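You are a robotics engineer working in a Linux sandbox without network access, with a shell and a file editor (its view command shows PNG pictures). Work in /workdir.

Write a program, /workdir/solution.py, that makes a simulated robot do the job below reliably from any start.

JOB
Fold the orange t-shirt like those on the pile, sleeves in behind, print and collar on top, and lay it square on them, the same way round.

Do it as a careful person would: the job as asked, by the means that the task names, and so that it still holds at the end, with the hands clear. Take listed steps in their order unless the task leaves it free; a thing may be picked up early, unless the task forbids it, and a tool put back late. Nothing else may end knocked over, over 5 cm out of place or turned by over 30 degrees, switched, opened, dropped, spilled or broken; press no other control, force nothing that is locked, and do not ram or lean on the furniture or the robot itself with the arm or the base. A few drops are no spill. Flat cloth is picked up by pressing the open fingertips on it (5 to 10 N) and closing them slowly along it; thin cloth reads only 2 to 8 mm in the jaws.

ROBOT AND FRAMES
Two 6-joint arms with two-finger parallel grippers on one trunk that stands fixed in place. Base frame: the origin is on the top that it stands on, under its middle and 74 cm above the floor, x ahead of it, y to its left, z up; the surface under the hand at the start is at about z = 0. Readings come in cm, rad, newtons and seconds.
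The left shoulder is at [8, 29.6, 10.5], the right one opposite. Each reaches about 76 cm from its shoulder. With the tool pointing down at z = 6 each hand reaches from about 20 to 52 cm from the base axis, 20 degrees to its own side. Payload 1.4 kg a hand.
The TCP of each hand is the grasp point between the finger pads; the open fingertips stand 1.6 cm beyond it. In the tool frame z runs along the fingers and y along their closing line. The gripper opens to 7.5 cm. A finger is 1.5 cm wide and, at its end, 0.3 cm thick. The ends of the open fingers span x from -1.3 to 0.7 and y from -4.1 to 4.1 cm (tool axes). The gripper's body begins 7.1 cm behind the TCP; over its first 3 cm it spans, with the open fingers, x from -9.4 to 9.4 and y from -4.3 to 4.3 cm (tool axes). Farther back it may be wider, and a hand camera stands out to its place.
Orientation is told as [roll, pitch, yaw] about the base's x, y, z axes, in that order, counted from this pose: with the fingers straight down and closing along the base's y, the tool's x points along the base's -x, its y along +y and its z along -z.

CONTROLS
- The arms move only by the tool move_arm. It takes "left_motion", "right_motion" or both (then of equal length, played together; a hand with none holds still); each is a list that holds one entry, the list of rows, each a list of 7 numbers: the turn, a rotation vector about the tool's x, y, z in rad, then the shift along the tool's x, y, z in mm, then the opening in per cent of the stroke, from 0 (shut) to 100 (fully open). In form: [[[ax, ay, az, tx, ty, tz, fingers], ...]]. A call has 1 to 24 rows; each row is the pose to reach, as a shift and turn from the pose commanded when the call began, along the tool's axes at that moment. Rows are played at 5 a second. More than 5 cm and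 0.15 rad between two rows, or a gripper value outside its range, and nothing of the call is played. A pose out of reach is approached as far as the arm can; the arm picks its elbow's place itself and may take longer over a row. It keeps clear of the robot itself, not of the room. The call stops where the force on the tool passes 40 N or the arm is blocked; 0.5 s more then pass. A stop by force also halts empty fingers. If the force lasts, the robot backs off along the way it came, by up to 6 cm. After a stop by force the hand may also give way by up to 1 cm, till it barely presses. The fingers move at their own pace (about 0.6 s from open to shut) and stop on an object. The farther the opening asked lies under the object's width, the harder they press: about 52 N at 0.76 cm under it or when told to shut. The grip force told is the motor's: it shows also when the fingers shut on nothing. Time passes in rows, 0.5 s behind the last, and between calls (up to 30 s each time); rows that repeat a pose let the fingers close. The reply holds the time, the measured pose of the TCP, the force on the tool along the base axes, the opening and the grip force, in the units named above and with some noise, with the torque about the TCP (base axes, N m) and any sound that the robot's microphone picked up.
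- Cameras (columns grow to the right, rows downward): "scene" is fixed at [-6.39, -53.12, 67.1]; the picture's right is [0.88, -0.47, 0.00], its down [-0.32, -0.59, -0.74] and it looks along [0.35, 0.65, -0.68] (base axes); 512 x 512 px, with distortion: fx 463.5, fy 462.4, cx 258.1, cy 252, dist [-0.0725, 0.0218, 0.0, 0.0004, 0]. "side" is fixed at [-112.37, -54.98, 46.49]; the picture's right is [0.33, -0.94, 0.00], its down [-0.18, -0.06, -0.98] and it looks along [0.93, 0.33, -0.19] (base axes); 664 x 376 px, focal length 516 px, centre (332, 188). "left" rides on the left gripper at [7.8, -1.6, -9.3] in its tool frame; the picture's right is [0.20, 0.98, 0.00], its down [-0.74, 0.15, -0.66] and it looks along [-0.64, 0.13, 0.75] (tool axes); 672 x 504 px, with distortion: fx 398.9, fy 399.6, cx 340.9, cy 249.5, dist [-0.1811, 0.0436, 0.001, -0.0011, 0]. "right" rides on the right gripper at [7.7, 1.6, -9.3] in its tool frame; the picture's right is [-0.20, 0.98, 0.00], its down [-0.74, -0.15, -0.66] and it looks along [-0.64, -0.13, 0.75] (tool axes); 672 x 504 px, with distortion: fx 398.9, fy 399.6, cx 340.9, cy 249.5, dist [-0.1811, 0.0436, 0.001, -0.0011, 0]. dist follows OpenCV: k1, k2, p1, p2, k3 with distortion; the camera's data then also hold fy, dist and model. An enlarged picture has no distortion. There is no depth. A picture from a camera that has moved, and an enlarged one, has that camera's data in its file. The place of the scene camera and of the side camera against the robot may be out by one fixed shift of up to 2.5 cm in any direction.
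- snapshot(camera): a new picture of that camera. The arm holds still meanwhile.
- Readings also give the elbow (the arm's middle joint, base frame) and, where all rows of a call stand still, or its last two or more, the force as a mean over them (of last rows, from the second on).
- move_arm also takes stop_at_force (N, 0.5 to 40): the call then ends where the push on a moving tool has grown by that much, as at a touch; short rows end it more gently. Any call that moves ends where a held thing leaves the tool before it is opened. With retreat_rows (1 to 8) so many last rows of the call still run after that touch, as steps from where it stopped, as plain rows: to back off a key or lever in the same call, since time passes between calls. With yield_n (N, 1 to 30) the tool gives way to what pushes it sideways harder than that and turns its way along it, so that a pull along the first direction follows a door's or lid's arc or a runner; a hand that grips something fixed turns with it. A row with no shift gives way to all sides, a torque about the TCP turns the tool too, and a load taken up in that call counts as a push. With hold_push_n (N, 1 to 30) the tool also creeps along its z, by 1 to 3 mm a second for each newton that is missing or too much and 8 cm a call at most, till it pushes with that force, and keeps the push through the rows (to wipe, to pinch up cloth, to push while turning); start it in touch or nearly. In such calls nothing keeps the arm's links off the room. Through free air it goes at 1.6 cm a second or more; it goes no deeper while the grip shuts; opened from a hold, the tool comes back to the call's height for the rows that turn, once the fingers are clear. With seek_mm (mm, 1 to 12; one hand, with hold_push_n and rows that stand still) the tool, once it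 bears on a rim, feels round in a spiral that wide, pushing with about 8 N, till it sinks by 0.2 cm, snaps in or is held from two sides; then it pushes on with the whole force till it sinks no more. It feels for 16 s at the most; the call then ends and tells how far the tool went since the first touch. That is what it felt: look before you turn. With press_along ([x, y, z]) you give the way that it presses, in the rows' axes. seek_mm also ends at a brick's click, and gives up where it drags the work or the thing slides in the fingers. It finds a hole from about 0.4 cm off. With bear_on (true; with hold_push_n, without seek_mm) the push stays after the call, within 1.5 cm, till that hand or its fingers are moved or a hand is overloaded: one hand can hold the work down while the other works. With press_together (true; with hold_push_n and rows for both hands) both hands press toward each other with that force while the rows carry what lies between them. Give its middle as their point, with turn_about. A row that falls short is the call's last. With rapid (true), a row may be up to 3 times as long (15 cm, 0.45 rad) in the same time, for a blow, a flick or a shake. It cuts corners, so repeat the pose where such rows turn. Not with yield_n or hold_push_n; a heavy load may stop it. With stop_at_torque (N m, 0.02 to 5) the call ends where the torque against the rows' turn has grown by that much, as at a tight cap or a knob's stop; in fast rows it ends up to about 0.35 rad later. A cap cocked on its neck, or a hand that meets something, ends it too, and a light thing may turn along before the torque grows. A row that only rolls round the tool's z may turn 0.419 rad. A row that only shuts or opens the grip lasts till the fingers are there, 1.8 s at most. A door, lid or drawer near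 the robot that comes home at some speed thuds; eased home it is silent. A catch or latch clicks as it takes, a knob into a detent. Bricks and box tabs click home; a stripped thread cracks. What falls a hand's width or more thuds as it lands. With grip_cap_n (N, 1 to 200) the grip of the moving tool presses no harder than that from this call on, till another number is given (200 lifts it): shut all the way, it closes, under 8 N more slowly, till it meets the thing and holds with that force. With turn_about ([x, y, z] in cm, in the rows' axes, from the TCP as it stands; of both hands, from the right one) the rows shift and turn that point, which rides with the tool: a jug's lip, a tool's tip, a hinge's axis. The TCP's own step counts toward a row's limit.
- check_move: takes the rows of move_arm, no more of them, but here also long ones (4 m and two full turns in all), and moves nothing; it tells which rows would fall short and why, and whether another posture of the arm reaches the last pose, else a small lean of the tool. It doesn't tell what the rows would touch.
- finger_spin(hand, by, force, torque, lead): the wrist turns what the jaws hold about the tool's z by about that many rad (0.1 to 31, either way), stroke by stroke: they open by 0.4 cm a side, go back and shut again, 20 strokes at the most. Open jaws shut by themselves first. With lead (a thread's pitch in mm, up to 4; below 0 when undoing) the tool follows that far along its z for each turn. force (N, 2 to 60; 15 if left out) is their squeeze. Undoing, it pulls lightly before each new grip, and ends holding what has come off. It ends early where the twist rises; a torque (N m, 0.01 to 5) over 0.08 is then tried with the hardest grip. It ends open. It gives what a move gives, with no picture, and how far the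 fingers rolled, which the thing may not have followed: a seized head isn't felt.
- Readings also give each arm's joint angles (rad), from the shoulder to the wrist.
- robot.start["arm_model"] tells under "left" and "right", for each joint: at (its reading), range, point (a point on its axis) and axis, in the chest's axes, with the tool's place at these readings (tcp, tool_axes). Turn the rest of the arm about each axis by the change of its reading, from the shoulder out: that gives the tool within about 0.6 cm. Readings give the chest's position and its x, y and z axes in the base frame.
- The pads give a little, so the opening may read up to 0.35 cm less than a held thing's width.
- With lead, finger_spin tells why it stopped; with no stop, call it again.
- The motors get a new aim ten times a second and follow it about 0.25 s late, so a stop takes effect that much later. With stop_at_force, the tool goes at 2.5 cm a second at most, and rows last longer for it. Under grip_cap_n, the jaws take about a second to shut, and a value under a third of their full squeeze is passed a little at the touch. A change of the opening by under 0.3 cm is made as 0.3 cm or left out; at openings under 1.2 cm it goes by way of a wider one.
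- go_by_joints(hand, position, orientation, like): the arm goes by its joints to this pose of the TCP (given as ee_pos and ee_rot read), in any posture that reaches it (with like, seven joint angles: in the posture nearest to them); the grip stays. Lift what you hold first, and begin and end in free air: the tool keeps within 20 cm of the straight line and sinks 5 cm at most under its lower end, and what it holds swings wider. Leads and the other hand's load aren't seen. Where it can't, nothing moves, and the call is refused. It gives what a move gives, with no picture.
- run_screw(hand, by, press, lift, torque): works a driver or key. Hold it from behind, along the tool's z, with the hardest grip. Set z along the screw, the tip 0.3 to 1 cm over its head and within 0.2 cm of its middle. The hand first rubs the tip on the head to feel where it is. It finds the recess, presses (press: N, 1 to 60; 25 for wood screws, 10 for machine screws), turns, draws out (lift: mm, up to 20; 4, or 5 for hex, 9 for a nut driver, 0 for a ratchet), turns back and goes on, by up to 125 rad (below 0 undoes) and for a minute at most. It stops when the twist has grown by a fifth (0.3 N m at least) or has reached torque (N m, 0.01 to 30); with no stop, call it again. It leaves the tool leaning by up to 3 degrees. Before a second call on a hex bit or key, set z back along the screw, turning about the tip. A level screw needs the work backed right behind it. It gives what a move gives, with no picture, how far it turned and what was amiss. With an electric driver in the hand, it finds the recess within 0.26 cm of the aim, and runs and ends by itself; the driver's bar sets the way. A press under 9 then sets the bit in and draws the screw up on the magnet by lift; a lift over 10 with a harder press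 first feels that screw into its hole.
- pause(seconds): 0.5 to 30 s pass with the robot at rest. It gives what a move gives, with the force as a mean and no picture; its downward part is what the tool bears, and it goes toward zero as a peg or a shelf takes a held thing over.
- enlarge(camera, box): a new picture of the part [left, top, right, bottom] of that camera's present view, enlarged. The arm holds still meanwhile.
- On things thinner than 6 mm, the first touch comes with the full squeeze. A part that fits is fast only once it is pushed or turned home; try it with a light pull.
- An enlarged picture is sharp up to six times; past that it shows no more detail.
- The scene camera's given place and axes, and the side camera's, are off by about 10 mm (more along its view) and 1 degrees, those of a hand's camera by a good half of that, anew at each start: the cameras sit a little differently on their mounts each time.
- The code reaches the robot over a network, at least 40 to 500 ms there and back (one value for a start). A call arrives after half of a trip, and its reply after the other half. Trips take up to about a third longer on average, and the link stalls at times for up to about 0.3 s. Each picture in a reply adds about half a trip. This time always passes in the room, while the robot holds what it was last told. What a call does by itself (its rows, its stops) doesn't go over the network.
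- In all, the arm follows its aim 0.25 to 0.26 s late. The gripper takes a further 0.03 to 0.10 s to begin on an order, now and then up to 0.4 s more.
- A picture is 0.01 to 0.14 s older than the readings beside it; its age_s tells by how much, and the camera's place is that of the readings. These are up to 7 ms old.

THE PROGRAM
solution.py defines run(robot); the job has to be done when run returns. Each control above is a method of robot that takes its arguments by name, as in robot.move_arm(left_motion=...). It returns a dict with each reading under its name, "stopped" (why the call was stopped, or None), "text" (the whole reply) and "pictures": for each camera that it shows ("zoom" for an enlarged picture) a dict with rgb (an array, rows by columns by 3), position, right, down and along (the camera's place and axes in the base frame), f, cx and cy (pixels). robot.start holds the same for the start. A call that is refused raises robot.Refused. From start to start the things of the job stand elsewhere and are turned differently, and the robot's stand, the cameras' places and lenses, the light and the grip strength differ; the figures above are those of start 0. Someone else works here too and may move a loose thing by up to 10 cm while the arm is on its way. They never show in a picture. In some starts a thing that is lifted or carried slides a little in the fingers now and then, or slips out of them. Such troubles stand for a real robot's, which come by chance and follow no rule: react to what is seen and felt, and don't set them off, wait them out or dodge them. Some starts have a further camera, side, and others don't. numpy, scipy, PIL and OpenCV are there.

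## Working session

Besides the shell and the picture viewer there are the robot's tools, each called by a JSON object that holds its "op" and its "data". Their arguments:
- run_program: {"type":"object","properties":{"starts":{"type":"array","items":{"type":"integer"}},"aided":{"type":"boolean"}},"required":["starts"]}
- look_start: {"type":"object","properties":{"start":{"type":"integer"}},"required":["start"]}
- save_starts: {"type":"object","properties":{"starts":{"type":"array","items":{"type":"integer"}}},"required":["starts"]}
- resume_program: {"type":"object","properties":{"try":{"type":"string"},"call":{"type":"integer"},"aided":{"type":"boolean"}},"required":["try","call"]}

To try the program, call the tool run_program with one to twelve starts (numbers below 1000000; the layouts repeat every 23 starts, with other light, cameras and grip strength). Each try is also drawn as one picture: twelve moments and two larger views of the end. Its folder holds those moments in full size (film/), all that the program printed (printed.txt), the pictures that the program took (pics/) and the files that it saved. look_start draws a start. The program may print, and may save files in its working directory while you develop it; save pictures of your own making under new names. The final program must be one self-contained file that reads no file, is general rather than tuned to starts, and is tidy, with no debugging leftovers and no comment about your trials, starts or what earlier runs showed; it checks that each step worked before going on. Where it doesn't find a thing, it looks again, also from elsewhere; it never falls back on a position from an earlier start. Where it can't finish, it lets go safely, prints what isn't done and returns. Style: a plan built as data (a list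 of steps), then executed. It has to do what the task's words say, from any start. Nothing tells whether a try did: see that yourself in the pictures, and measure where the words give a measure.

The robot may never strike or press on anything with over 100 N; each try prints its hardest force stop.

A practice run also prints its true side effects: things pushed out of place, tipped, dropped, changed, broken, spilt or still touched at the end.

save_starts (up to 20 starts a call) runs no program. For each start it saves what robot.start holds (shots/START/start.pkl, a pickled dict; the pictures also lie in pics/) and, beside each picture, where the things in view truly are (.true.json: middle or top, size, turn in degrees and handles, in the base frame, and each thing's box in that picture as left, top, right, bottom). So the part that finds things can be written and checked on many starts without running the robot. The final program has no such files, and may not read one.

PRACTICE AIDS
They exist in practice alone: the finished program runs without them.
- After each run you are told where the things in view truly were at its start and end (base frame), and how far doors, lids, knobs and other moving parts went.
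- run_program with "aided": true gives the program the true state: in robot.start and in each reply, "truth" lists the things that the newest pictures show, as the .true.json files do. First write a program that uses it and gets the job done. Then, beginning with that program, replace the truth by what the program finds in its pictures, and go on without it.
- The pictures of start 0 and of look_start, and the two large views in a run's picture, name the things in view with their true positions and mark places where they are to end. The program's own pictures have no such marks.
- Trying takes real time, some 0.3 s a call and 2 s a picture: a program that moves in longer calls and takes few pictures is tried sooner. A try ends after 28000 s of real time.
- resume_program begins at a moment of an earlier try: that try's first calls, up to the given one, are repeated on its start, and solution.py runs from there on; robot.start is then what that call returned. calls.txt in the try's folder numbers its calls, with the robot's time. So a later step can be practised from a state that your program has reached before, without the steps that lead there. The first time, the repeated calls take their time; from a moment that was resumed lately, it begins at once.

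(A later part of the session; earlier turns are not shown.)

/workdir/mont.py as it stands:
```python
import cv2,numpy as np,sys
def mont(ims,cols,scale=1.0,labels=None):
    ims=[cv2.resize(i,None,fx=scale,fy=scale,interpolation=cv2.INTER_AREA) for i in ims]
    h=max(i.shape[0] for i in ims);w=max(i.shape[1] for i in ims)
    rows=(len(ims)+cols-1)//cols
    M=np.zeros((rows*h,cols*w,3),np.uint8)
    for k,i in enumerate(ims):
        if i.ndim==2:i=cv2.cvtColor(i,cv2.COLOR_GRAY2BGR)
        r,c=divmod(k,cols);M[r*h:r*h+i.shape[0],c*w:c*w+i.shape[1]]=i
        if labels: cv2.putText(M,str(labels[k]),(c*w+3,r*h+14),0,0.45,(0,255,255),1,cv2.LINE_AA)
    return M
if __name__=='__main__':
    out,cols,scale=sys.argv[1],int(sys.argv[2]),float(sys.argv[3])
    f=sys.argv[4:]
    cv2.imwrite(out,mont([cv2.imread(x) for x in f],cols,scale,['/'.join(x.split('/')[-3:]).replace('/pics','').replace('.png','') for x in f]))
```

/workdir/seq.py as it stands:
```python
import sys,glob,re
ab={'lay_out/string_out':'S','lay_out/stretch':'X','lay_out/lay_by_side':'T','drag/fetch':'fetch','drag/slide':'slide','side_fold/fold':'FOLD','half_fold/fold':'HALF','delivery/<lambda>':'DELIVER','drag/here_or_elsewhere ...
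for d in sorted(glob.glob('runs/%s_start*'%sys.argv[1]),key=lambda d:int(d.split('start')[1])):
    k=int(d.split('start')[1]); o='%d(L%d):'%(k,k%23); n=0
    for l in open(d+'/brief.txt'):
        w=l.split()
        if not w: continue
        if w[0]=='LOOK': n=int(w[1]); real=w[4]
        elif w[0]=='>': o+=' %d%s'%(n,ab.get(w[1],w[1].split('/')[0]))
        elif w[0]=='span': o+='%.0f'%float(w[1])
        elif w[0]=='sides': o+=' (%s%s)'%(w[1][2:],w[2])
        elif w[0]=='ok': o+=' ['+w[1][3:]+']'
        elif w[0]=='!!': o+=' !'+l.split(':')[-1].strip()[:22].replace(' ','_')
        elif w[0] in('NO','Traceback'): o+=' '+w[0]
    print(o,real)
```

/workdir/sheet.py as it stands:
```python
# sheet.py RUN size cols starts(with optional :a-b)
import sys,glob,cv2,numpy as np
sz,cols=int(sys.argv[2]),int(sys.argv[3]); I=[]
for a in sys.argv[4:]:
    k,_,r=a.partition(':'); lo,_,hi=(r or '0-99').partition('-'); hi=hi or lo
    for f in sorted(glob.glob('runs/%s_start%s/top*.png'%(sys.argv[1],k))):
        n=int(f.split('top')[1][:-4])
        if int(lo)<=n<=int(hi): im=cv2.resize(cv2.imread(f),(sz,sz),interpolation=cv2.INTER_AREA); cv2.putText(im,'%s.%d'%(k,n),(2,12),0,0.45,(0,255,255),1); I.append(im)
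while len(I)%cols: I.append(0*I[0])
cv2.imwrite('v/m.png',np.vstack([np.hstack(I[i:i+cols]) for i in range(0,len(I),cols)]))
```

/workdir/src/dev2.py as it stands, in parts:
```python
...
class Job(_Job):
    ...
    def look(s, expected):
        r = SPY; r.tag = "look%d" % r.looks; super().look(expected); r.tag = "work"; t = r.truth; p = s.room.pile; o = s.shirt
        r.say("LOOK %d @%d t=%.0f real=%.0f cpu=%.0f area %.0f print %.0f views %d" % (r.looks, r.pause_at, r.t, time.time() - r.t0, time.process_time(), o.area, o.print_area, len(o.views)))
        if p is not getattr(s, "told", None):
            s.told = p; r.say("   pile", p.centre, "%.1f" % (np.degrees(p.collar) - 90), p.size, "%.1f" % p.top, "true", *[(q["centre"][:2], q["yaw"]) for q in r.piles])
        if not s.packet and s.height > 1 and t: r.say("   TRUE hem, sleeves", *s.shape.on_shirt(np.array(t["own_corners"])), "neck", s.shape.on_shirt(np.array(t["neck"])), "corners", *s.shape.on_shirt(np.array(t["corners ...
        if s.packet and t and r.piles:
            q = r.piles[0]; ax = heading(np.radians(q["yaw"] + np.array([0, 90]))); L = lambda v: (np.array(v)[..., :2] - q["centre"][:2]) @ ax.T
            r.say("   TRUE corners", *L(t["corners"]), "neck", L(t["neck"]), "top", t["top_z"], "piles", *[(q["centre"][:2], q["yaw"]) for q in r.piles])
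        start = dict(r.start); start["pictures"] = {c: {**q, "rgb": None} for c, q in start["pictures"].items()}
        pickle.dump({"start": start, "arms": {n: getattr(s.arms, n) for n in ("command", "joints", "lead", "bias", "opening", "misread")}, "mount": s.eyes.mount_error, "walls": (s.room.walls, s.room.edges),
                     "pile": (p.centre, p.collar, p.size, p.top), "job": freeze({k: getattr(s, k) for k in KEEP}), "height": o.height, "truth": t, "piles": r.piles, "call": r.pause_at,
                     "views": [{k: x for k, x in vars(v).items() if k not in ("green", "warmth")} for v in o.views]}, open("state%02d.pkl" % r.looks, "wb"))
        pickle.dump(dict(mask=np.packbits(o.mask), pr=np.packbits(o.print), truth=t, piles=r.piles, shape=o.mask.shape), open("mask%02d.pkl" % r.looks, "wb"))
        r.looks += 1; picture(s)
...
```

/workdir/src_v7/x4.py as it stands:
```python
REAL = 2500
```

```bash
cd /workdir && for s in 417 423 426; do grep LOOK runs/042_start$s/brief.txt | tail -1; done; sed -n '/^LOOK 9 /,/^LOOK 11 /p' runs/042_start423/dev.txt | cut -c1-105; cat src/x4.py
```

```text
LOOK 37 @676 t=1070 real=3967 cpu=123 area 1209 print 0 views 6
LOOK 33 @670 t=1043 real=4005 cpu=115 area 631 print 0 views 4
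LOOK 28 @548 t=1034 real=3908 cpu=474 area 1115 print 0 views 4
LOOK 9 @243 t=344 real=1345 cpu=39 area 712 print 0 views 2
  > lay_out/stretch [ 14.  -17.4] -77 1 51.0 56.0 cost 0.6 after 0 L[27.2 22.6] R[ 30.7 -24.8]
#246 work move real=1348 t=346.8 L7(26.3,22.2,8.9) e(0.1,-0.7,-0.0) F(-0.1,-1.8,1.5) w4.5 R7(30.4,-24.2,9
#247 work move real=1349 t=347.7 L2(27.1,22.6,3.8) e(-0.1,0.0,-0.2) F(-0.4,0.1,1.7) w4.5 R2(31.0,-24.6,4.
#248 work move real=1352 t=348.5 R1(31.1,-24.7,4.0) e(0.4,0.1,0.0) F(-1.0,2.2,2.2) w4.52
#249 work move real=1358 t=349.6 L3(27.4,22.5,0.2) e(0.4,-0.2,0.6) F(0.6,-1.1,12.5) w4.5 R3(30.6,-24.9,0.
#250 work move real=1372 t=351.6 L7(27.9,21.1,0.2) e(0.8,-0.3,0.9) F(-5.6,4.3,7.3) w0.39 R7(30.5,-23.7,0.
#251 work move real=1382 t=353.0 L1(28.0,20.8,1.6) e(0.5,-0.2,-0.4) F(1.6,1.4,-5.0) w0.36 R1(31.0,-23.3,1
   widths 0.36 0.21
#252 work move real=1402 t=355.8 L10(36.0,14.6,41.1) e(0.4,-0.6,0.1) F(0.2,1.4,-1.9) w0.36 R10(45.4,-32.3
#253 work move real=1407 t=356.7 L1(36.2,15.5,41.6) e(0.6,-1.1,0.5) F(0.3,2.0,-6.6) w0.36 R1(46.5,-33.9,4
#254 work move real=1412 t=357.5 L1(36.4,16.1,41.5) e(0.6,-1.6,0.3) F(-1.4,2.7,-10.5) w0.36 R1(47.1,-35.2
#255 work move real=1437 t=362.1 L19(9.6,7.5,1.7) e(0.1,-0.9,0.1) F(0.7,-0.6,2.7) w0.36 R19(20.7,-41.8,1.
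   span 52.1
#256 work move real=1442 t=363.0 L1(9.6,7.2,1.5) e(0.1,-1.2,-0.1) F(-0.4,-0.2,2.8) w2.47 R1(21.6,-42.5,1.
#257 work move real=1447 t=364.5 L4(9.7,7.7,10.3) e(0.2,-1.0,0.0) F(-2.6,-0.7,-3.4) w2.47 R4(21.4,-43.5,1
#258 look10 move real=1449 t=367.3 L10(17.3,7.3,44.5) e(0.4,-0.2,0.5) F(-1.9,-3.5,-3.5) w7.46 R10(37.6,-2
#259 look10 paus real=1449 t=368.5
#260 look10 snap real=1451
#261 look10 snap real=1452
#262 look10 move real=1454 t=370.8 L4(29.5,-7.9,35.5) e(0.4,-0.4,-0.6) F(-3.7,2.6,-5.4) w7.46 R4(24.6,-33
#263 look10 paus real=1455 t=372.0
#264 look10 snap real=1456
#265 look10 snap real=1457
#266 look10 move real=1459 t=374.0 L2(29.6,-8.0,35.8) e(0.5,-0.5,-0.3) F(-3.4,2.4,-4.7) w7.46 R2(30.0,-32
#267 look10 paus real=1460 t=375.1
#268 look10 snap real=1461
#269 look10 snap real=1462
LOOK 10 @267 t=375 real=1462 cpu=43 area 1118 print 0 views 6
   sides 0.65 n2
  > lay_out/lay_by_side [ 20.8 -21.5] 129 -1 (26.0, 36.5) 40.5 49.0 cost 0.6 after 2 R[ 20.2 -43.5] L[31.
#270 work move real=1467 t=380.9 L13(32.6,-7.0,8.9) e(0.0,-0.4,0.2) F(-6.2,11.2,-4.4) w3.98 R13(19.8,-43.
#271 work move real=1468 t=381.9 L2(31.9,-6.0,4.2) e(-0.0,-0.5,0.2) F(0.2,0.7,2.0) w3.98 R2(20.0,-43.3,4.
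#272 work move real=1468 t=382.7 L1(32.1,-5.7,3.7) e(0.2,-0.2,-0.3) F(0.2,-0.9,1.7) w3.98 R1(20.5,-43.7,3
#273 work move real=1472 t=384.1 L4(31.7,-5.5,0.1) e(0.2,-0.1,1.3) F(2.0,-5.8,11.8) w3.98 R4(20.3,-43.5,0
#274 work move real=1485 t=386.1 L7(31.7,-5.5,0.0) e(0.5,-0.2,1.8) F(1.3,-6.0,11.9) w0.39 R7(20.6,-42.5,0
#275 work move real=1491 t=387.1 L1(32.2,-5.9,2.0) e(0.3,-0.3,0.0) F(-3.6,5.9,-2.5) w0.36 R1(21.0,-42.7,2
   widths 0.31 0.36
#276 work move real=1514 t=390.4 L12(29.6,13.3,42.9) e(0.2,-0.2,-0.2) F(0.2,-1.7,-3.9) w0.36 R12(47.1,-25
#277 work move real=1518 t=391.3 L1(30.0,14.4,42.2) e(0.8,-0.8,-1.1) F(2.8,-4.7,5.8) w0.36 R1(48.7,-26.0,
#278 work move real=1522 t=392.1 L1(30.0,15.0,42.4) e(1.0,-1.1,-0.8) F(4.2,-5.3,7.8) w0.36 R1(48.9,-26.0,
#279 work move real=1549 t=397.2 L21(8.7,-4.0,1.4) e(0.6,-0.4,-0.2) F(-2.2,8.7,-0.9) w0.36 R21(36.4,-37.8
   span 44.8
#280 work move real=1555 t=398.2 L1(8.3,-4.2,1.6) e(0.2,-0.7,-0.1) F(-2.2,6.9,0.8) w2.47 R1(37.1,-38.1,1.
#281 work move real=1563 t=399.7 L4(9.0,-4.7,9.3) e(0.1,-0.2,-0.9) F(-1.3,0.9,-3.7) w2.47 R4(36.6,-39.6,9
#282 look11 move real=1565 t=403.1 L12(26.6,1.9,33.8) e(0.5,-0.2,-0.3) F(1.8,-2.4,6.2) w7.49 R12(37.9,-20
#283 look11 paus real=1566 t=404.2
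#284 look11 snap real=1567
#285 look11 snap real=1568
#286 look11 move real=1569 t=406.5 L4(10.3,-5.6,33.7) e(0.5,-0.3,-0.2) F(-4.2,3.3,-7.0) w7.49 R4(38.0,-20
#287 look11 paus real=1570 t=407.6
#288 look11 snap real=1571
#289 look11 snap real=1572
#290 look11 move real=1574 t=410.1 L4(1.9,0.8,43.9) e(-0.1,-0.3,0.3) F(1.5,1.1,-3.8) w7.49 R4(23.1,-7.4,3
#291 look11 paus real=1575 t=411.3
#292 look11 snap real=1576
#293 look11 snap real=1576
LOOK 11 @291 t=411 real=1577 cpu=48 area 1399 print 33 views 6
REAL=3900
```

```bash
cd /workdir && echo "REAL=4700" > src/x4.py && ./build.sh src/dev2.py src/x4.py && rm -rf src_v9 && cp -r src src_v9 && python3 -c "import solution" && df -h /workdir | tail -1
```

```text
/dev/vda        252G   18G   64G  22% /
```

{"op": "run_program", "data": {"starts": [463,465,466,469,471,472,473,474,477,478,481,482], "aided": true}}

```text
start 463: the program ran to its end; ended at 568 s after 355 calls; force stops 0; side effects: none; picture: runs/043_start463/film.png
truly, at the start (base frame, cm): orange t-shirt middle [18.9, -8.0, 2.6], its own corners (two of the hem, then the upper outer ends) [[14.0, -9.0, 0.2], [20.3, -8.7, 2.7], [6.4, -6.2, 0.2], [21.5, -16.4, 0.1]], the middle of its top edge [19.4, 4.6, 0.3], 20% lying open; folded orange t-shirt middle [42.2, -31.5, 3.1], turned -37.0 degrees; folded orange t-shirt middle [41.6, -30.8, 1.0], turned -39.0 degrees
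truly, at the end (base frame, cm): orange t-shirt middle [42.1, -32.4, 5.8], its own corners (two of the hem, then the upper outer ends) [[45.9, -23.7, 4.3], [54.3, -29.4, 5.2], [51.3, -37.5, 5.2], [30.8, -29.1, 5.1]], the middle of its top edge [50.1, -23.8, 4.5], 26% lying open; folded orange t-shirt middle [42.2, -31.5, 3.1], turned -37.0 degrees; folded orange t-shirt middle [41.6, -30.8, 1.0], turned -39.0 degrees

start 465: the program ran to its end; ended at 484 s after 293 calls; force stops 0; side effects: none; picture: runs/043_start465/film.png
truly, at the start (base frame, cm): orange t-shirt middle [20.6, -12.6, 2.6], its own corners (two of the hem, then the upper outer ends) [[15.8, -13.8, 0.2], [22.0, -13.3, 2.7], [8.1, -11.1, 0.2], [23.3, -21.0, 0.1]], the middle of its top edge [20.9, -0.1, 0.3], 20% lying open; folded orange t-shirt middle [44.2, -28.5, 3.1], turned -63.0 degrees; folded orange t-shirt middle [43.9, -28.3, 1.0], turned -65.0 degrees
truly, at the end (base frame, cm): orange t-shirt middle [43.6, -28.3, 5.8], its own corners (two of the hem, then the upper outer ends) [[51.5, -23.8, 4.5], [53.8, -29.1, 4.9], [47.8, -32.2, 4.7], [40.6, -29.3, 4.9]], the middle of its top edge [52.9, -22.5, 4.4], 26% lying open; folded orange t-shirt middle [44.2, -28.5, 3.1], turned -63.0 degrees; folded orange t-shirt middle [43.9, -28.3, 1.0], turned -65.0 degrees

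start 466: the program ran to its end; ended at 449 s after 294 calls; force stops 0; side effects: none; picture: runs/043_start466/film.png
truly, at the start (base frame, cm): orange t-shirt middle [17.8, -8.1, 2.6], its own corners (two of the hem, then the upper outer ends) [[13.3, -10.3, 0.2], [19.3, -8.5, 2.7], [5.3, -9.5, 0.2], [22.4, -15.6, 0.1]], the middle of its top edge [15.1, 4.2, 0.3], 20% lying open; folded orange t-shirt middle [51.2, -37.1, 3.1], turned -17.0 degrees; folded orange t-shirt middle [50.8, -37.2, 1.0], turned -19.0 degrees
truly, at the end (base frame, cm): orange t-shirt middle [50.1, -37.1, 5.9], its own corners (two of the hem, then the upper outer ends) [[52.0, -29.1, 4.9], [58.4, -30.1, 5.2], [57.1, -37.1, 5.8], [44.3, -35.8, 6.5]], the middle of its top edge [53.3, -28.0, 4.3], 25% lying open; folded orange t-shirt middle [51.2, -37.1, 3.1], turned -17.0 degrees; folded orange t-shirt middle [50.8, -37.2, 1.0], turned -19.0 degrees

start 469: the program ran to its end; ended at 505 s after 306 calls; force stops 0; side effects: none; picture: runs/043_start469/film.png
truly, at the start (base frame, cm): orange t-shirt middle [16.2, -4.9, 2.6], its own corners (two of the hem, then the upper outer ends) [[11.4, -6.4, 0.2], [17.6, -5.5, 2.7], [3.6, -4.3, 0.2], [19.5, -13.0, 0.1]], the middle of its top edge [15.5, 7.7, 0.3], 20% lying open; folded orange t-shirt middle [50.5, -45.1, 3.1], turned -28.0 degrees; folded orange t-shirt middle [49.7, -44.6, 1.0], turned -31.0 degrees
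truly, at the end (base frame, cm): orange t-shirt middle [49.4, -45.1, 5.7], its own corners (two of the hem, then the upper outer ends) [[52.3, -38.8, 5.3], [60.3, -39.1, 4.9], [59.4, -45.3, 5.3], [46.3, -45.4, 5.3]], the middle of its top edge [56.2, -36.7, 4.3], 28% lying open; folded orange t-shirt middle [50.5, -45.1, 3.1], turned -28.0 degrees; folded orange t-shirt middle [49.7, -44.6, 1.0], turned -31.0 degrees

start 471: the program ran to its end; ended at 1483 s after 770 calls; force stops 0; side effects: none; picture: runs/043_start471/film.png
truly, at the start (base frame, cm): orange t-shirt middle [19.4, -8.3, 2.6], its own corners (two of the hem, then the upper outer ends) [[15.5, -11.3, 0.2], [21.0, -8.4, 2.7], [7.4, -12.0, 0.2], [25.4, -14.8, 0.1]], the middle of its top edge [14.6, 3.3, 0.3], 20% lying open; folded orange t-shirt middle [46.7, -26.1, 3.1], turned -59.0 degrees; folded orange t-shirt middle [46.5, -26.1, 1.0], turned -62.0 degrees
truly, at the end (base frame, cm): orange t-shirt middle [23.0, 4.8, 0.6], its own corners (two of the hem, then the upper outer ends) [[-0.7, -11.6, 0.2], [26.1, -21.5, 0.8], [48.9, 7.7, 0.7], [28.2, 8.3, 1.1]], the middle of its top edge [27.8, 26.6, 0.2], 72% lying open

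start 472: the program ran to its end; ended at 1515 s after 756 calls; force stops 0; side effects: none; picture: runs/043_start472/film.png
truly, at the start (base frame, cm): orange t-shirt middle [22.9, 15.1, 2.6], its own corners (two of the hem, then the upper outer ends) [[19.4, 18.7, 0.2], [23.0, 13.6, 2.7], [17.8, 26.6, 0.2], [17.1, 8.5, 0.1]], the middle of its top edge [33.9, 21.2, 0.3], 20% lying open
truly, at the end (base frame, cm): orange t-shirt middle [23.1, 21.9, 1.1], its own corners (two of the hem, then the upper outer ends) [[25.8, -1.1, 0.2], [19.0, 0.4, 0.2], [21.5, 27.1, 0.5], [42.7, 24.6, 0.8]], the middle of its top edge [21.9, 38.9, 0.3], 55% lying open

start 473: the program ran to its end; ended at 1427 s after 706 calls; force stops 0; side effects: none; picture: runs/043_start473/film.png
truly, at the start (base frame, cm): orange t-shirt middle [23.3, 4.4, 2.6], its own corners (two of the hem, then the upper outer ends) [[19.3, 7.4, 0.2], [23.6, 2.9, 2.7], [16.4, 15.0, 0.2], [18.6, -3.1, 0.1]], the middle of its top edge [33.1, 12.2, 0.3], 20% lying open; folded orange t-shirt middle [28.7, -25.3, 3.1], turned -63.0 degrees; folded orange t-shirt middle [28.3, -25.1, 1.0], turned -66.0 degrees
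truly, at the end (base frame, cm): orange t-shirt middle [25.0, 26.7, 0.5], its own corners (two of the hem, then the upper outer ends) [[12.9, -0.1, 1.2], [39.0, 3.1, 0.2], [42.1, 41.9, 0.1], [25.3, 34.8, 0.8]], the middle of its top edge [21.7, 47.8, -0.8], 75% lying open

start 474: the program ran to its end; ended at 565 s after 331 calls; force stops 0; side effects: none; picture: runs/043_start474/film.png
truly, at the start (base frame, cm): orange t-shirt middle [19.1, -10.0, 2.6], its own corners (two of the hem, then the upper outer ends) [[14.2, -9.6, 0.2], [20.2, -11.0, 2.7], [7.7, -4.7, 0.2], [19.2, -18.8, 0.1]], the middle of its top edge [23.3, 1.9, 0.3], 20% lying open; folded orange t-shirt middle [40.6, -37.4, 3.1], turned -64.0 degrees; folded orange t-shirt middle [40.2, -37.1, 1.0], turned -66.0 degrees
truly, at the end (base frame, cm): orange t-shirt middle [39.9, -36.4, 5.6], its own corners (two of the hem, then the upper outer ends) [[48.7, -30.2, 5.1], [51.4, -36.1, 5.0], [42.9, -38.6, 5.6], [37.6, -34.0, 5.7]], the middle of its top edge [49.9, -31.2, 5.5], 27% lying open; folded orange t-shirt middle [40.6, -37.3, 3.1], turned -64.0 degrees; folded orange t-shirt middle [40.2, -37.1, 1.0], turned -66.0 degrees

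start 477: the program ran to its end; ended at 618 s after 336 calls; force stops 2, the hardest at 40 N; side effects: none; picture: runs/043_start477/film.png
truly, at the start (base frame, cm): orange t-shirt middle [19.1, -13.9, 2.6], its own corners (two of the hem, then the upper outer ends) [[14.1, -14.3, 0.2], [20.3, -14.8, 2.7], [6.9, -10.5, 0.2], [20.5, -22.6, 0.1]], the middle of its top edge [21.3, -1.5, 0.3], 20% lying open; folded orange t-shirt middle [52.3, -37.1, 3.1], turned -30.0 degrees; folded orange t-shirt middle [51.6, -36.5, 1.0], turned -33.0 degrees
truly, at the end (base frame, cm): orange t-shirt middle [51.8, -36.7, 5.6], its own corners (two of the hem, then the upper outer ends) [[54.8, -25.7, 4.3], [61.9, -30.3, 5.0], [62.3, -43.6, 4.9], [48.2, -33.2, 5.1]], the middle of its top edge [56.7, -26.2, 4.4], 29% lying open; folded orange t-shirt middle [52.3, -37.1, 3.1], turned -30.0 degrees; folded orange t-shirt middle [51.6, -36.5, 1.0], turned -33.0 degrees

start 478: the program ran to its end; ended at 521 s after 319 calls; force stops 0; side effects: none; picture: runs/043_start478/film.png
truly, at the start (base frame, cm): orange t-shirt middle [20.2, -7.0, 2.6], its own corners (two of the hem, then the upper outer ends) [[15.3, -7.3, 0.2], [21.4, -7.9, 2.7], [8.1, -3.4, 0.2], [21.6, -15.7, 0.1]], the middle of its top edge [22.6, 5.4, 0.3], 20% lying open; folded orange t-shirt middle [40.6, -39.7, 3.1], turned -18.0 degrees; folded orange t-shirt middle [40.2, -39.7, 1.0], turned -21.0 degrees
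truly, at the end (base frame, cm): orange t-shirt middle [39.6, -41.1, 5.6], its own corners (two of the hem, then the upper outer ends) [[40.4, -31.2, 4.7], [47.8, -31.7, 5.3], [46.0, -43.2, 5.6], [38.5, -45.7, 5.7]], the middle of its top edge [44.1, -29.7, 4.4], 26% lying open; folded orange t-shirt middle [40.6, -39.7, 3.1], turned -18.0 degrees; folded orange t-shirt middle [40.2, -39.7, 1.0], turned -21.0 degrees

start 481: the program ran to its end; ended at 589 s after 356 calls; force stops 0; side effects: none; picture: runs/043_start481/film.png
truly, at the start (base frame, cm): orange t-shirt middle [21.0, 18.4, 2.6], its own corners (two of the hem, then the upper outer ends) [[18.3, 22.5, 0.2], [20.8, 16.8, 2.7], [18.2, 30.6, 0.2], [14.0, 13.0, 0.1]], the middle of its top edge [32.9, 22.3, 0.3], 20% lying open
truly, at the end (base frame, cm): orange t-shirt middle [-16.3, -17.1, 5.7], its own corners (two of the hem, then the upper outer ends) [[-2.4, -19.3, 4.2], [-10.4, -28.5, 5.4], [-19.5, -18.7, 4.7], [-18.9, -13.2, 5.0]], the middle of its top edge [-6.4, -21.9, 5.1], 25% lying open; folded orange t-shirt middle [-15.2, -16.7, 3.1], turned -122.0 degrees; folded orange t-shirt middle [-14.6, -16.0, 1.0], turned -124.0 degrees

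start 482: the program ran to its end; ended at 1258 s after 775 calls; force stops 0; side effects: none; picture: runs/043_start482/film.png
truly, at the start (base frame, cm): orange t-shirt middle [21.9, -9.3, 2.6], its own corners (two of the hem, then the upper outer ends) [[16.9, -9.0, 0.2], [23.0, -10.4, 2.7], [10.4, -4.2, 0.2], [22.0, -18.2, 0.1]], the middle of its top edge [25.8, 2.6, 0.3], 20% lying open; folded orange t-shirt middle [39.1, -35.3, 3.1], turned -43.0 degrees; folded orange t-shirt middle [38.6, -35.1, 1.0], turned -45.0 degrees
truly, at the end (base frame, cm): orange t-shirt middle [38.5, -34.6, 5.8], its own corners (two of the hem, then the upper outer ends) [[39.6, -24.8, 4.9], [46.1, -30.4, 5.4], [40.5, -32.5, 5.8], [27.6, -29.7, 4.3]], the middle of its top edge [45.9, -25.7, 4.5], 28% lying open; folded orange t-shirt middle [39.1, -35.3, 3.1], turned -43.0 degrees; folded orange t-shirt middle [38.6, -35.1, 1.0], turned -45.0 degrees
```

```bash
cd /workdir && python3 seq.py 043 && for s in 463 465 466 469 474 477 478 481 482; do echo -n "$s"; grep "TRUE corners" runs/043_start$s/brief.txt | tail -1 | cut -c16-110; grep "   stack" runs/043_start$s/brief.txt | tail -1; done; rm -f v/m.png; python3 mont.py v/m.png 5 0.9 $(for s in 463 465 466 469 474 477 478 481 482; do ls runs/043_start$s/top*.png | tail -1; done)
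```

```text
463(L3): 0S 1S 2X49 3X54 (88n2) 4T44 (89n1) 5fetch (90n0) 6T43 (93n1) 7T41 [half_open] 8FOLD [strip] 9slide [strip] 10slide [strip] 11HALF [packet] 12slide [packet] 13delivery [stacked] 14NUDGE !a_pinch_took_too_littl [square] !!!_The_shirt_is_folded real=2336
465(L5): 0S 1S !a_pinch_took_too_littl 2S 3X44 4X42 (68n2) 5T42 [half_open] 6FOLD [strip] 7slide [strip] 8HALF [packet] 10slide [packet] 11delivery [stacked] [square] !!!_The_shirt_is_folded real=2008
466(L6): 0S 1S 2X54 (89n1) 3T42 (91n1) 4fetch (90n1) 5T41 [half_open] 6FOLD [strip] 7slide [strip] 8HALF [packet] 9delivery [stacked] 10NUDGE [square] !!!_The_shirt_is_folded real=1914
469(L9): 0S 1S 2X47 3X50 4X54 (73n2) 5T45 (84n1) 6T42 [half_open] 7FOLD [strip] 8slide [strip] 9HALF [packet] 10delivery [stacked] 11NUDGE [square] !!!_The_shirt_is_folded real=2104
471(L11): 0S 1S 2X46 3X43 4X54 (59n1) 5T46 (89n2) 6fetch (87n2) 7T42 (92n2) 8T42 (90n3) 9T42 (89n2) 10T42 (90n3) 11T42 (89n2) 12T42 (86n2) 13X52 (60n2) 14T42 15S 16S 17X50 18X52 19X43 20X49 21S 22S 23X50 24X41 25X53 (62n8) 26T42 (88n1) 27T42 (88n2) 28T43 (89n3) 29T42 (86n3) 30T42 (91n2) 31T42 (86n1) 32T42 (91n2) 33T42 (90n2) 34X52 (60n3) 35T45 real=4795
472(L12): 0S 1S 2X53 (61n7) 3T45 (84n2) 4T42 (81n2) 5T42 (81n2) 6T43 (83n3) 7T42 [half_open] 8FOLD [strip] 9slide [strip] 10slide [strip] 11HALF [packet] 12slide [packet] 14delivery [stacked] 15NUDGE [stacked] 16NUDGE [stacked] 17NUDGE 20S 21S 22X46 23X46 24X45 25X49 26S 27S 28X !a_pinch_took_too_littl42 29X45 30X50 (65n1) 31T44 32X53 33X47 (67n3) 34T42 (61n1) 35S 36S 37X47 38X48 real=4798
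473(L13): 0S 1S 2X48 (92n1) 3fetch (91n1) 4T45 (87n0) 5T42 (85n1) 6T42 (91n1) 7T42 (85n1) 8T41 (92n1) 9T42 (85n1) 10T41 (86n2) 11X53 12X54 13X41 (75n11) 14T43 (70n4) 15T43 16S 17S 18X49 19X53 (83n2) 20T45 (91n1) 21T42 (86n1) 22T42 (92n2) 23T41 (91n1) 24T42 (91n2) 25T42 (91n1) 26T42 [half_open] 27FOLD [strip] 28slide [strip] 29HALF [packet] 31slide 33S 34S 35X53 36X53 (90n2) 37T45 real=4793
474(L14): 0S 1S 2X54 (86n2) 3T46 (80n1) 4fetch (75n2) 5T43 (91n2) 6T42 [half_open] 7FOLD [strip] 8slide [strip] 9slide [strip] 10HALF [packet] 11slide [packet] 12delivery !a_pinch_took_too_littl [packet] 13delivery [stacked] [square] !!!_The_shirt_is_folded real=2367
477(L17): 0S !the_force_on_the_tool_ 1S 2S !the_arm_was_blocked;_t 3S 4X50 5X !a_pinch_took_too_littl50 6X54 (76n2) 7fetch (77n2) 8T45 (87n1) 9T43 (89n1) 10T43 [half_open] 11FOLD [strip] 12slide [strip] 13HALF [packet] 14slide [packet] 15delivery [stacked] [square] !!!_The_shirt_is_folded real=2558
478(L18): 0S 1S 2X51 (85n1) 3fetch (87n1) 4T41 (91n1) 5T42 [half_open] 6FOLD [strip] 7slide [strip] 8HALF [packet] 9slide [packet] 10delivery [stacked] 11NUDGE [stacked] 12NUDGE [square] !!!_The_shirt_is_folded real=2287
481(L21): 0S 1S 2X51 (88n1) 3T45 (92n1) 4T42 (90n2) 5T41 [half_open] 6FOLD [strip] 7slide [strip] 8HALF [packet] 9slide [packet] 10delivery [stacked] 11NUDGE [stacked] 12NUDGE [stacked] 13NUDGE !a_pinch_took_too_littl [stacked] 14NUDGE [square] !!!_The_shirt_is_folded real=2523
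482(L22): 0S !a_pinch_took_too_littl 1S 2S 3X44 4X54 5X46 6X48 7S 8S 9X53 (63n44) 10T42 (73n1) 11T42 [half_open] 12FOLD [strip] 13slide [strip] 14HALF !a_pinch_took_too_littl [strip] 15HALF 17S 18S 19X45 (63n1) 20T36 (82n2) 21T40 (87n2) 22T41 (91n2) 23T42 [half_open] 24FOLD [strip] 25slide [strip] 26HALF !a_pose_was_out_of_reac [strip] 27HALF !a_pose_was_out_of_reac [strip] 28HALF NO (62n5) 28S 28S 28S 28S 28S 29S !the_held_thing_left_th 30S 31X46 (84n1) 32T41 (87n3) 33T40 (81n3) 34T40 (88n2) 35T40 (88n3) 36T40 [half_open] 37FOLD [strip] 38slide [strip] 39slide [strip] 40HALF [packet] 41delivery [stacked] [square] !!!_The_shirt_is_folded real=4671
463 [  8.4 -12.5] [11.6  8.9] [-6.8 10.7] [-10.9  -8. ] neck [ 1.7 10.9] top 9.2 piles ([42.2, -31
   stack 1.2 [ 0.2 -0.5 -0.1 -0.1] [21.5 22.2] 0.0
465 [10.8  8.9] [-8.1 11.3] [-11.8  -8.1] [  8.6 -11.6] neck [-1.4 10.5] top 9.4 piles ([44.2, -28
   stack 0.8 [-0.1 -0.4  0.2 -0.4] [20.8 21.6] 2.4
466 [  6.5 -11.7] [10.9  8.2] [-6.8 10.6] [-12.2  -8.2] neck [-0.7  9.3] top 9.7 piles ([51.2, -37
   stack 0.9 [-0.2 -1.   0.4  0.4] [20.5 21.3] 0.0
469 [ 9.  -9.9] [10.   9.6] [-10.1  10.9] [-11.7 -10.3] neck [ 1.1 10.1] top 8.7 piles ([50.5, -45
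   stack 1.4 [-0.  -0.4  0.3  0.1] [21.9 19. ] 3.0
474 [9.5 9.7] [-10.2  10.9] [-11.5 -10. ] [  7.3 -11.6] neck [-1.4 11. ] top 8.5 piles ([40.6, -37
   stack 1.1 [ 0.1 -0.1 -0.3 -0.3] [20.3 22.4] 0.0
477 [  9.1 -10.1] [ 8.9 11.7] [-10.5  10.7] [-10.9 -10.2] neck [-1.6 11.6] top 8.4 piles ([52.3, -
   stack 2.4 [ 0.1 -0.5  0.1 -0.5] [22.5 22.5] 0.0
478 [  8.  -11.7] [ 8.8 10.1] [-8.8 10. ] [ -9.6 -11.3] neck [ 0.2 10.6] top 7.8 piles ([40.6, -39
   stack 0.6 [-0.  -0.1 -0.5  0.5] [18.6 21.9] 0.3
481 [12.2 -7.3] [10.6 10.4] [-9.9 10.4] [ -5.9 -11.2] neck [-0.3 10.2] top 10.0 piles ([-15.2, -16
   stack 0.8 [-0.3 -0.5  0.6 -0.2] [20.7 21.1] 1.8
482 [10.5 10.9] [-10.6   9.8] [-11.6  -8.2] [  9.1 -11.1] neck [-1.6 11.7] top 9.7 piles ([39.1, -
   stack 1.0 [ 0.3 -0.3 -0.2 -0.3] [22.5 22.1] 0.0
```

View /workdir/v/m.png

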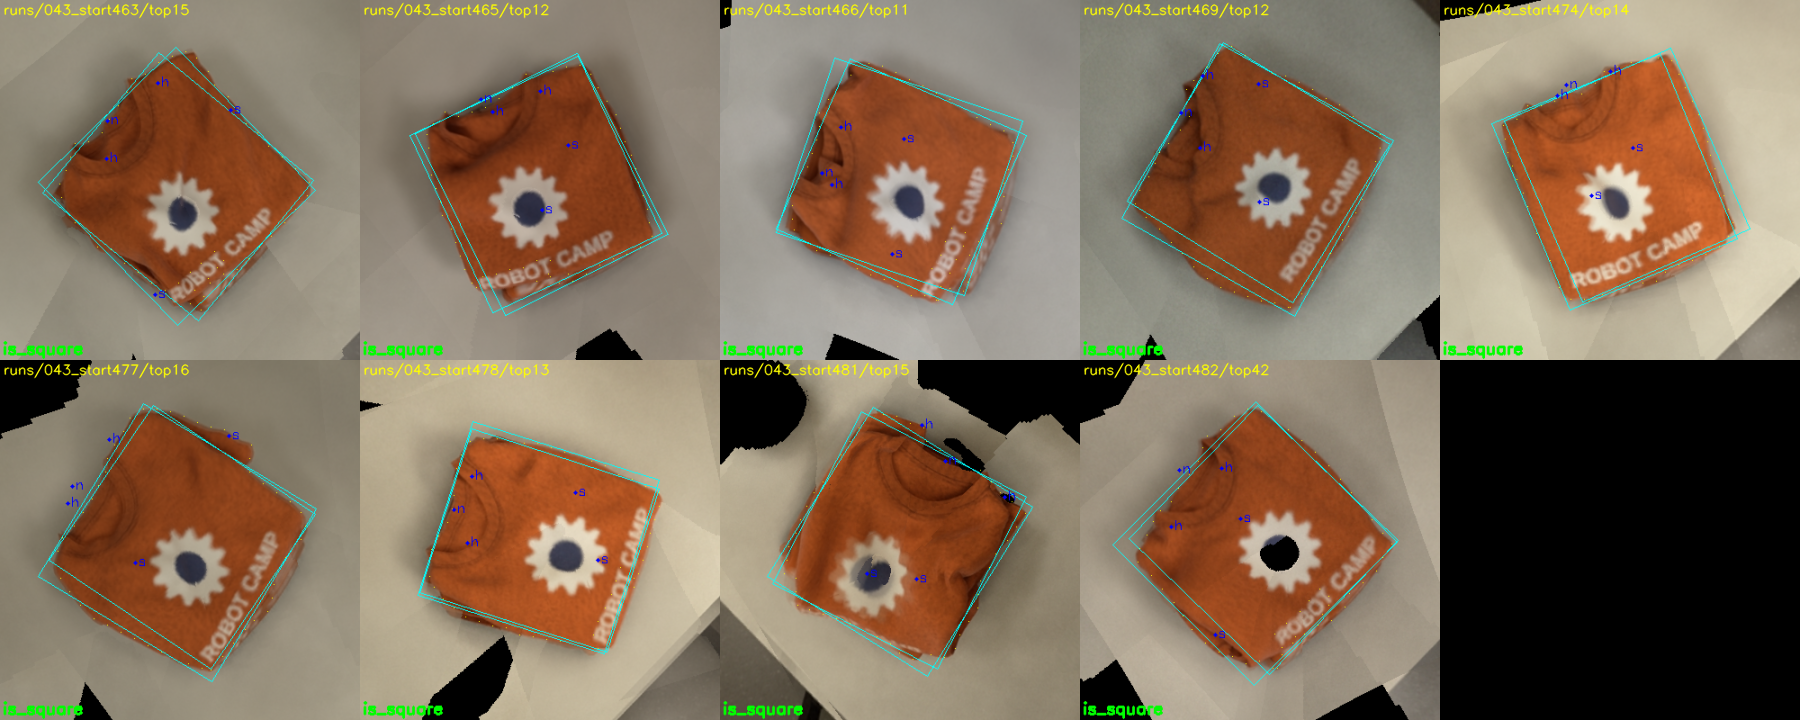

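```bash
cd /workdir && rm -f v/m.png && python3 sheet.py 043 300 6 463:12-14 465:10-12 466:9-11 469:10-12 474:11 474:13-14 477:14-16 478:10-12 481:10-12 && for s in 463 465 466 469 474 477 478 481 482 472; do echo "== $s"; grep -E "TRUE|widths" runs/043_start$s/brief.txt | sed -n '/TRUE hem/,$p' | sed 's/piles.*//; s/   TRUE //; s/hem, sleeves/h,s/' | tr -s ' ' | awk '/widths/{printf "%s ",$0;next}{print}' | tail -7 | cut -c1-175; done
```

```text
== 463
h,s [ 3.1 25. ] [-6.2 23.6] [-8.9 15.8] [12.1 6.9] neck [ 0.3 26.1] corners [-10.3 24.3] [ 9.9 24.9] [10.5 3.6] [-10. 3.7] top 4.3
 widths 0.62 0.28 h,s [ 2.9 20.8] [-6.2 20.4] [-9.9 12.9] [10. 1.3] neck [ 0.4 21.8] corners [-10.3 21.6] [ 9.7 20. ] [ 7.7 -1.4] [-11.9 0.1] top 4.3
 widths 0.69 0.74 corners [11.6 8.9] [-6.8 10.8] [-10.9 -8.1] [ 8.7 -12.4] neck [ 1.9 10.9] top 9.0 
corners [ 8.4 -12.5] [11.6 8.9] [-6.8 10.7] [-10.9 -8. ] neck [ 1.7 10.9] top 9.2 
== 465
h,s [ 2.6 26.1] [-2.8 24.1] [-3.2 17.4] [ 0.2 13.7] neck [ 2.7 26.7] corners [-8.8 25.3] [10.2 26.2] [10.7 4.6] [-9.7 4.6] top 4.3
h,s [ 2.6 26.1] [-2.8 24.1] [-3.2 17.4] [ 0.2 13.7] neck [ 2.7 26.7] corners [-8.8 25.3] [10.2 26.2] [10.7 4.6] [-9.7 4.6] top 4.3
 widths 0.43 0.39 h,s [ 1.2 23. ] [-4.6 21.4] [-4.4 14.9] [-0.9 10.5] neck [ 1.3 23.6] corners [-10.6 22.1] [ 8.7 23.4] [9.7 1.3] [-10.1 1.1] top 4.2
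 widths 0.7 0.55 corners [10.8 8.9] [-8.1 11.3] [-11.8 -8.1] [ 8.6 -11.6] neck [-1.4 10.5] top 9.4 
== 466
h,s [ 0.5 24. ] [-6. 23.1] [-6.6 16.6] [ 5.5 13.5] neck [ 0.5 25.7] corners [-11.9 22.7] [ 8.5 25.5] [9.6 2.9] [-10.5 2.2] top 4.0
 widths 0.58 0.71 corners [ 5.3 -12.4] [10.6 7.6] [-5.3 11.6] [-13.7 -6.7] neck [-0.7 9.3] top 9.7 
 widths 0.48 corners [ 6.5 -11.7] [10.9 8.2] [-6.8 10.6] [-12.2 -8.2] neck [-0.7 9.3] top 9.7 
== 469
h,s [ 1.9 24.2] [-5.4 26.3] [-7.9 20. ] [ 4.2 16.9] neck [-0.2 27.9] corners [-9.8 26.9] [11.9 26.7] [11. 5.2] [-9.7 5.6] top 4.6
 widths 0.49 0.6 corners [ 4.8 -10.3] [10.1 9.1] [-9.9 11.6] [-14.7 -6. ] neck [0.5 9.5] top 8.8 
 widths 0.65 corners [ 9. -9.9] [10. 9.6] [-10.1 10.9] [-11.7 -10.3] neck [ 1.1 10.1] top 8.7 
== 474
h,s [ 3.6 25. ] [-2.8 23.9] [-2.3 15.6] [ 4.7 13.8] neck [ 0.8 26. ] corners [-8.8 24.8] [10.3 25. ] [10.9 4.1] [-9.1 3.1] top 3.7
 widths 0.34 0.46 h,s [ 3.5 22. ] [-2.9 20.8] [-2.5 12.7] [ 4.4 10.6] neck [ 0.9 22.5] corners [-9. 21.8] [10.2 22.1] [ 9.6 -0.2] [-8.7 0.4] top 3.7
h,s [ 4.2 22.5] [-2. 22.] [-1.9 13.6] [ 4.7 11.2] neck [ 1.8 23.3] corners [-8.6 23. ] [10.8 21.8] [9.8 0.5] [-8.7 1.5] top 4.2
 widths 0.65 0.65 corners [9.5 9.7] [-10.2 10.9] [-11.5 -10. ] [ 7.3 -11.6] neck [-1.4 11. ] top 8.5 
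== 477
h,s [ 3.5 26.3] [-4.1 25.9] [-11.5 15.7] [ 5.7 15.8] neck [ 1.2 27.6] corners [-9.2 26.7] [11. 25.5] [8.8 4. ] [-10.5 5.9] top 4.4
 widths 0.3 0.49 h,s [ 4. 23.2] [-3.7 22.5] [-10.2 11.5] [ 6.7 12.9] neck [ 2.2 23.6] corners [-8.7 22.8] [12.2 22.3] [10.6 1.2] [-8.6 1.5] top 4.0
 widths 0.46 0.72 corners [ 9.1 -10.1] [ 8.9 11.7] [-10.5 10.7] [-10.9 -10.2] neck [-1.6 11.6] top 8.4 
== 478
h,s [ 0.9 24.9] [-4.9 25.1] [-7.3 13.9] [-1.3 9.9] neck [-1.4 25.7] corners [-8.8 26.2] [ 8.7 25.1] [8.3 3.6] [-9.9 3.5] top 3.9
 widths 0.44 0.65 h,s [ 1.2 21.5] [-4.7 21.6] [-6.9 10.2] [-0.8 6.1] neck [-0.9 21.6] corners [-8.6 22.6] [ 8.9 22.1] [ 8.4 -0.1] [-8.8 0.1] top 3.9
 widths 0.78 0.65 corners [ 6.3 -11.8] [ 8.8 10.1] [-6.8 10.1] [-11.5 -9.4] neck [ 1.3 10.1] top 8.5 
 widths 0.68 corners [ 8.2 -12. ] [ 9. 10.1] [-6.1 10.2] [ -9.4 -11.1] neck [1.6 9.9] top 8.1 
 widths 0.82 corners [ 8. -11.7] [ 8.8 10.1] [-8.8 10. ] [ -9.6 -11.3] neck [ 0.2 10.6] top 7.8 
== 481
h,s [ 3.3 25.8] [-7.1 25.3] [-2.5 11.5] [ 1.6 12.6] neck [-1.6 26. ] corners [-9.3 3.6] [-10.2 25.3] [10.2 25.4] [9.6 3.6] top 4.0
 widths 0.33 0.3 h,s [ 3.3 21.5] [-7.6 20.7] [-2.3 7. ] [1.2 8.4] neck [-2. 20.7] corners [-8.7 -1.5] [-10.5 20.9] [10. 21.1] [ 8.9 -1.2] top 3.9
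 widths 0.67 0.74 corners [13.6 -6. ] [10.9 10.6] [-9.7 9.4] [ -4.2 -11.7] neck [2. 9.7] top 10.5 
 widths 0.67 corners [12.7 -6.9] [10.8 10.5] [-9.5 9.7] [ -5.4 -11.3] neck [1.5 9.8] top 10.3 
 widths 0.78 corners [12.5 -7.3] [10.7 10.5] [-9.6 9.7] [ -6.3 -11. ] neck [0.9 9.3] top 10.2 
corners [12.3 -7.4] [10.6 10.4] [-9.6 9.7] [ -6.1 -11.4] neck [0.6 9. ] top 10.1 
 widths 0.52 corners [12.2 -7.3] [10.6 10.4] [-9.9 10.4] [ -5.9 -11.2] neck [-0.3 10.2] top 10.0 
== 482
h,s [ 3.6 24.7] [-4.7 24.6] [-1.2 16.2] [ 5.1 16.2] neck [-1. 23.4] corners [-11.8 25.7] [10. 23.4] [9.1 4.6] [-11.1 4.6] top 5.2
h,s [ 3.6 24.7] [-4.7 24.6] [-1.2 16.2] [ 5.1 16.2] neck [-1. 23.4] corners [-11.8 25.7] [10. 23.4] [9.1 4.6] [-11.1 4.6] top 5.2
 widths 0.58  widths 0.24  widths 0.24 0.55  widths 0.48 0.26  widths 0.31 0.31  widths 0.36 0.36  widths 0.26 0.48  widths 0.29 0.29  widths 0.29 0.46  widths 0.26  widths 0.
 widths 0.55 0.48 corners [10.5 10.9] [-10.6 9.8] [-11.6 -8.2] [ 9.1 -11.1] neck [-1.6 11.7] top 9.7 
== 472
 widths 0.65 0.82 corners [15. -4.9] [13.6 11.4] [-7.2 11. ] [-3.6 -8.2] neck [ 0.6 13.2] top 8.7 
 widths 0.93 corners [ 6.8 -13.7] [11.6 6.2] [-10.7 9.1] [-14.3 -9.5] neck [-3.5 9.8] top 8.6 
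 widths 0.9 corners [ 8.8 -13.3] [14.3 6.2] [-7.9 9.5] [-10.7 -10.4] neck [-0.6 10.3] top 9.9 
 widths 0.85 corners [ 8.7 -12.4] [11.5 7.3] [-12.6 10.2] [-12.9 -11.3] neck [-7.3 10.1] top 8.3 
corners [ 8.7 -12.4] [11.5 7.3] [-12.6 10.2] [-12.9 -11.3] neck [-7.3 10.1] top 8.3 
h,s [10.8 21. ] [-6.3 18.2] [-13.3 10.9] [7. 7.] neck [ 6.7 21.8] corners [-10.1 -0.2] [-12.2 19.6] [12. 21.6] [11.6 0.2] top 8.3
 widths 0.23  widths 0.25  widths 0.28 0.35  widths 0.28 0.47  widths 0.33 0.28  widths 0.25 0.35  widths 0.25  widths 0.25  widths 0.33 0.25  widths 0.25 0.47  widths 0.28 0.
```

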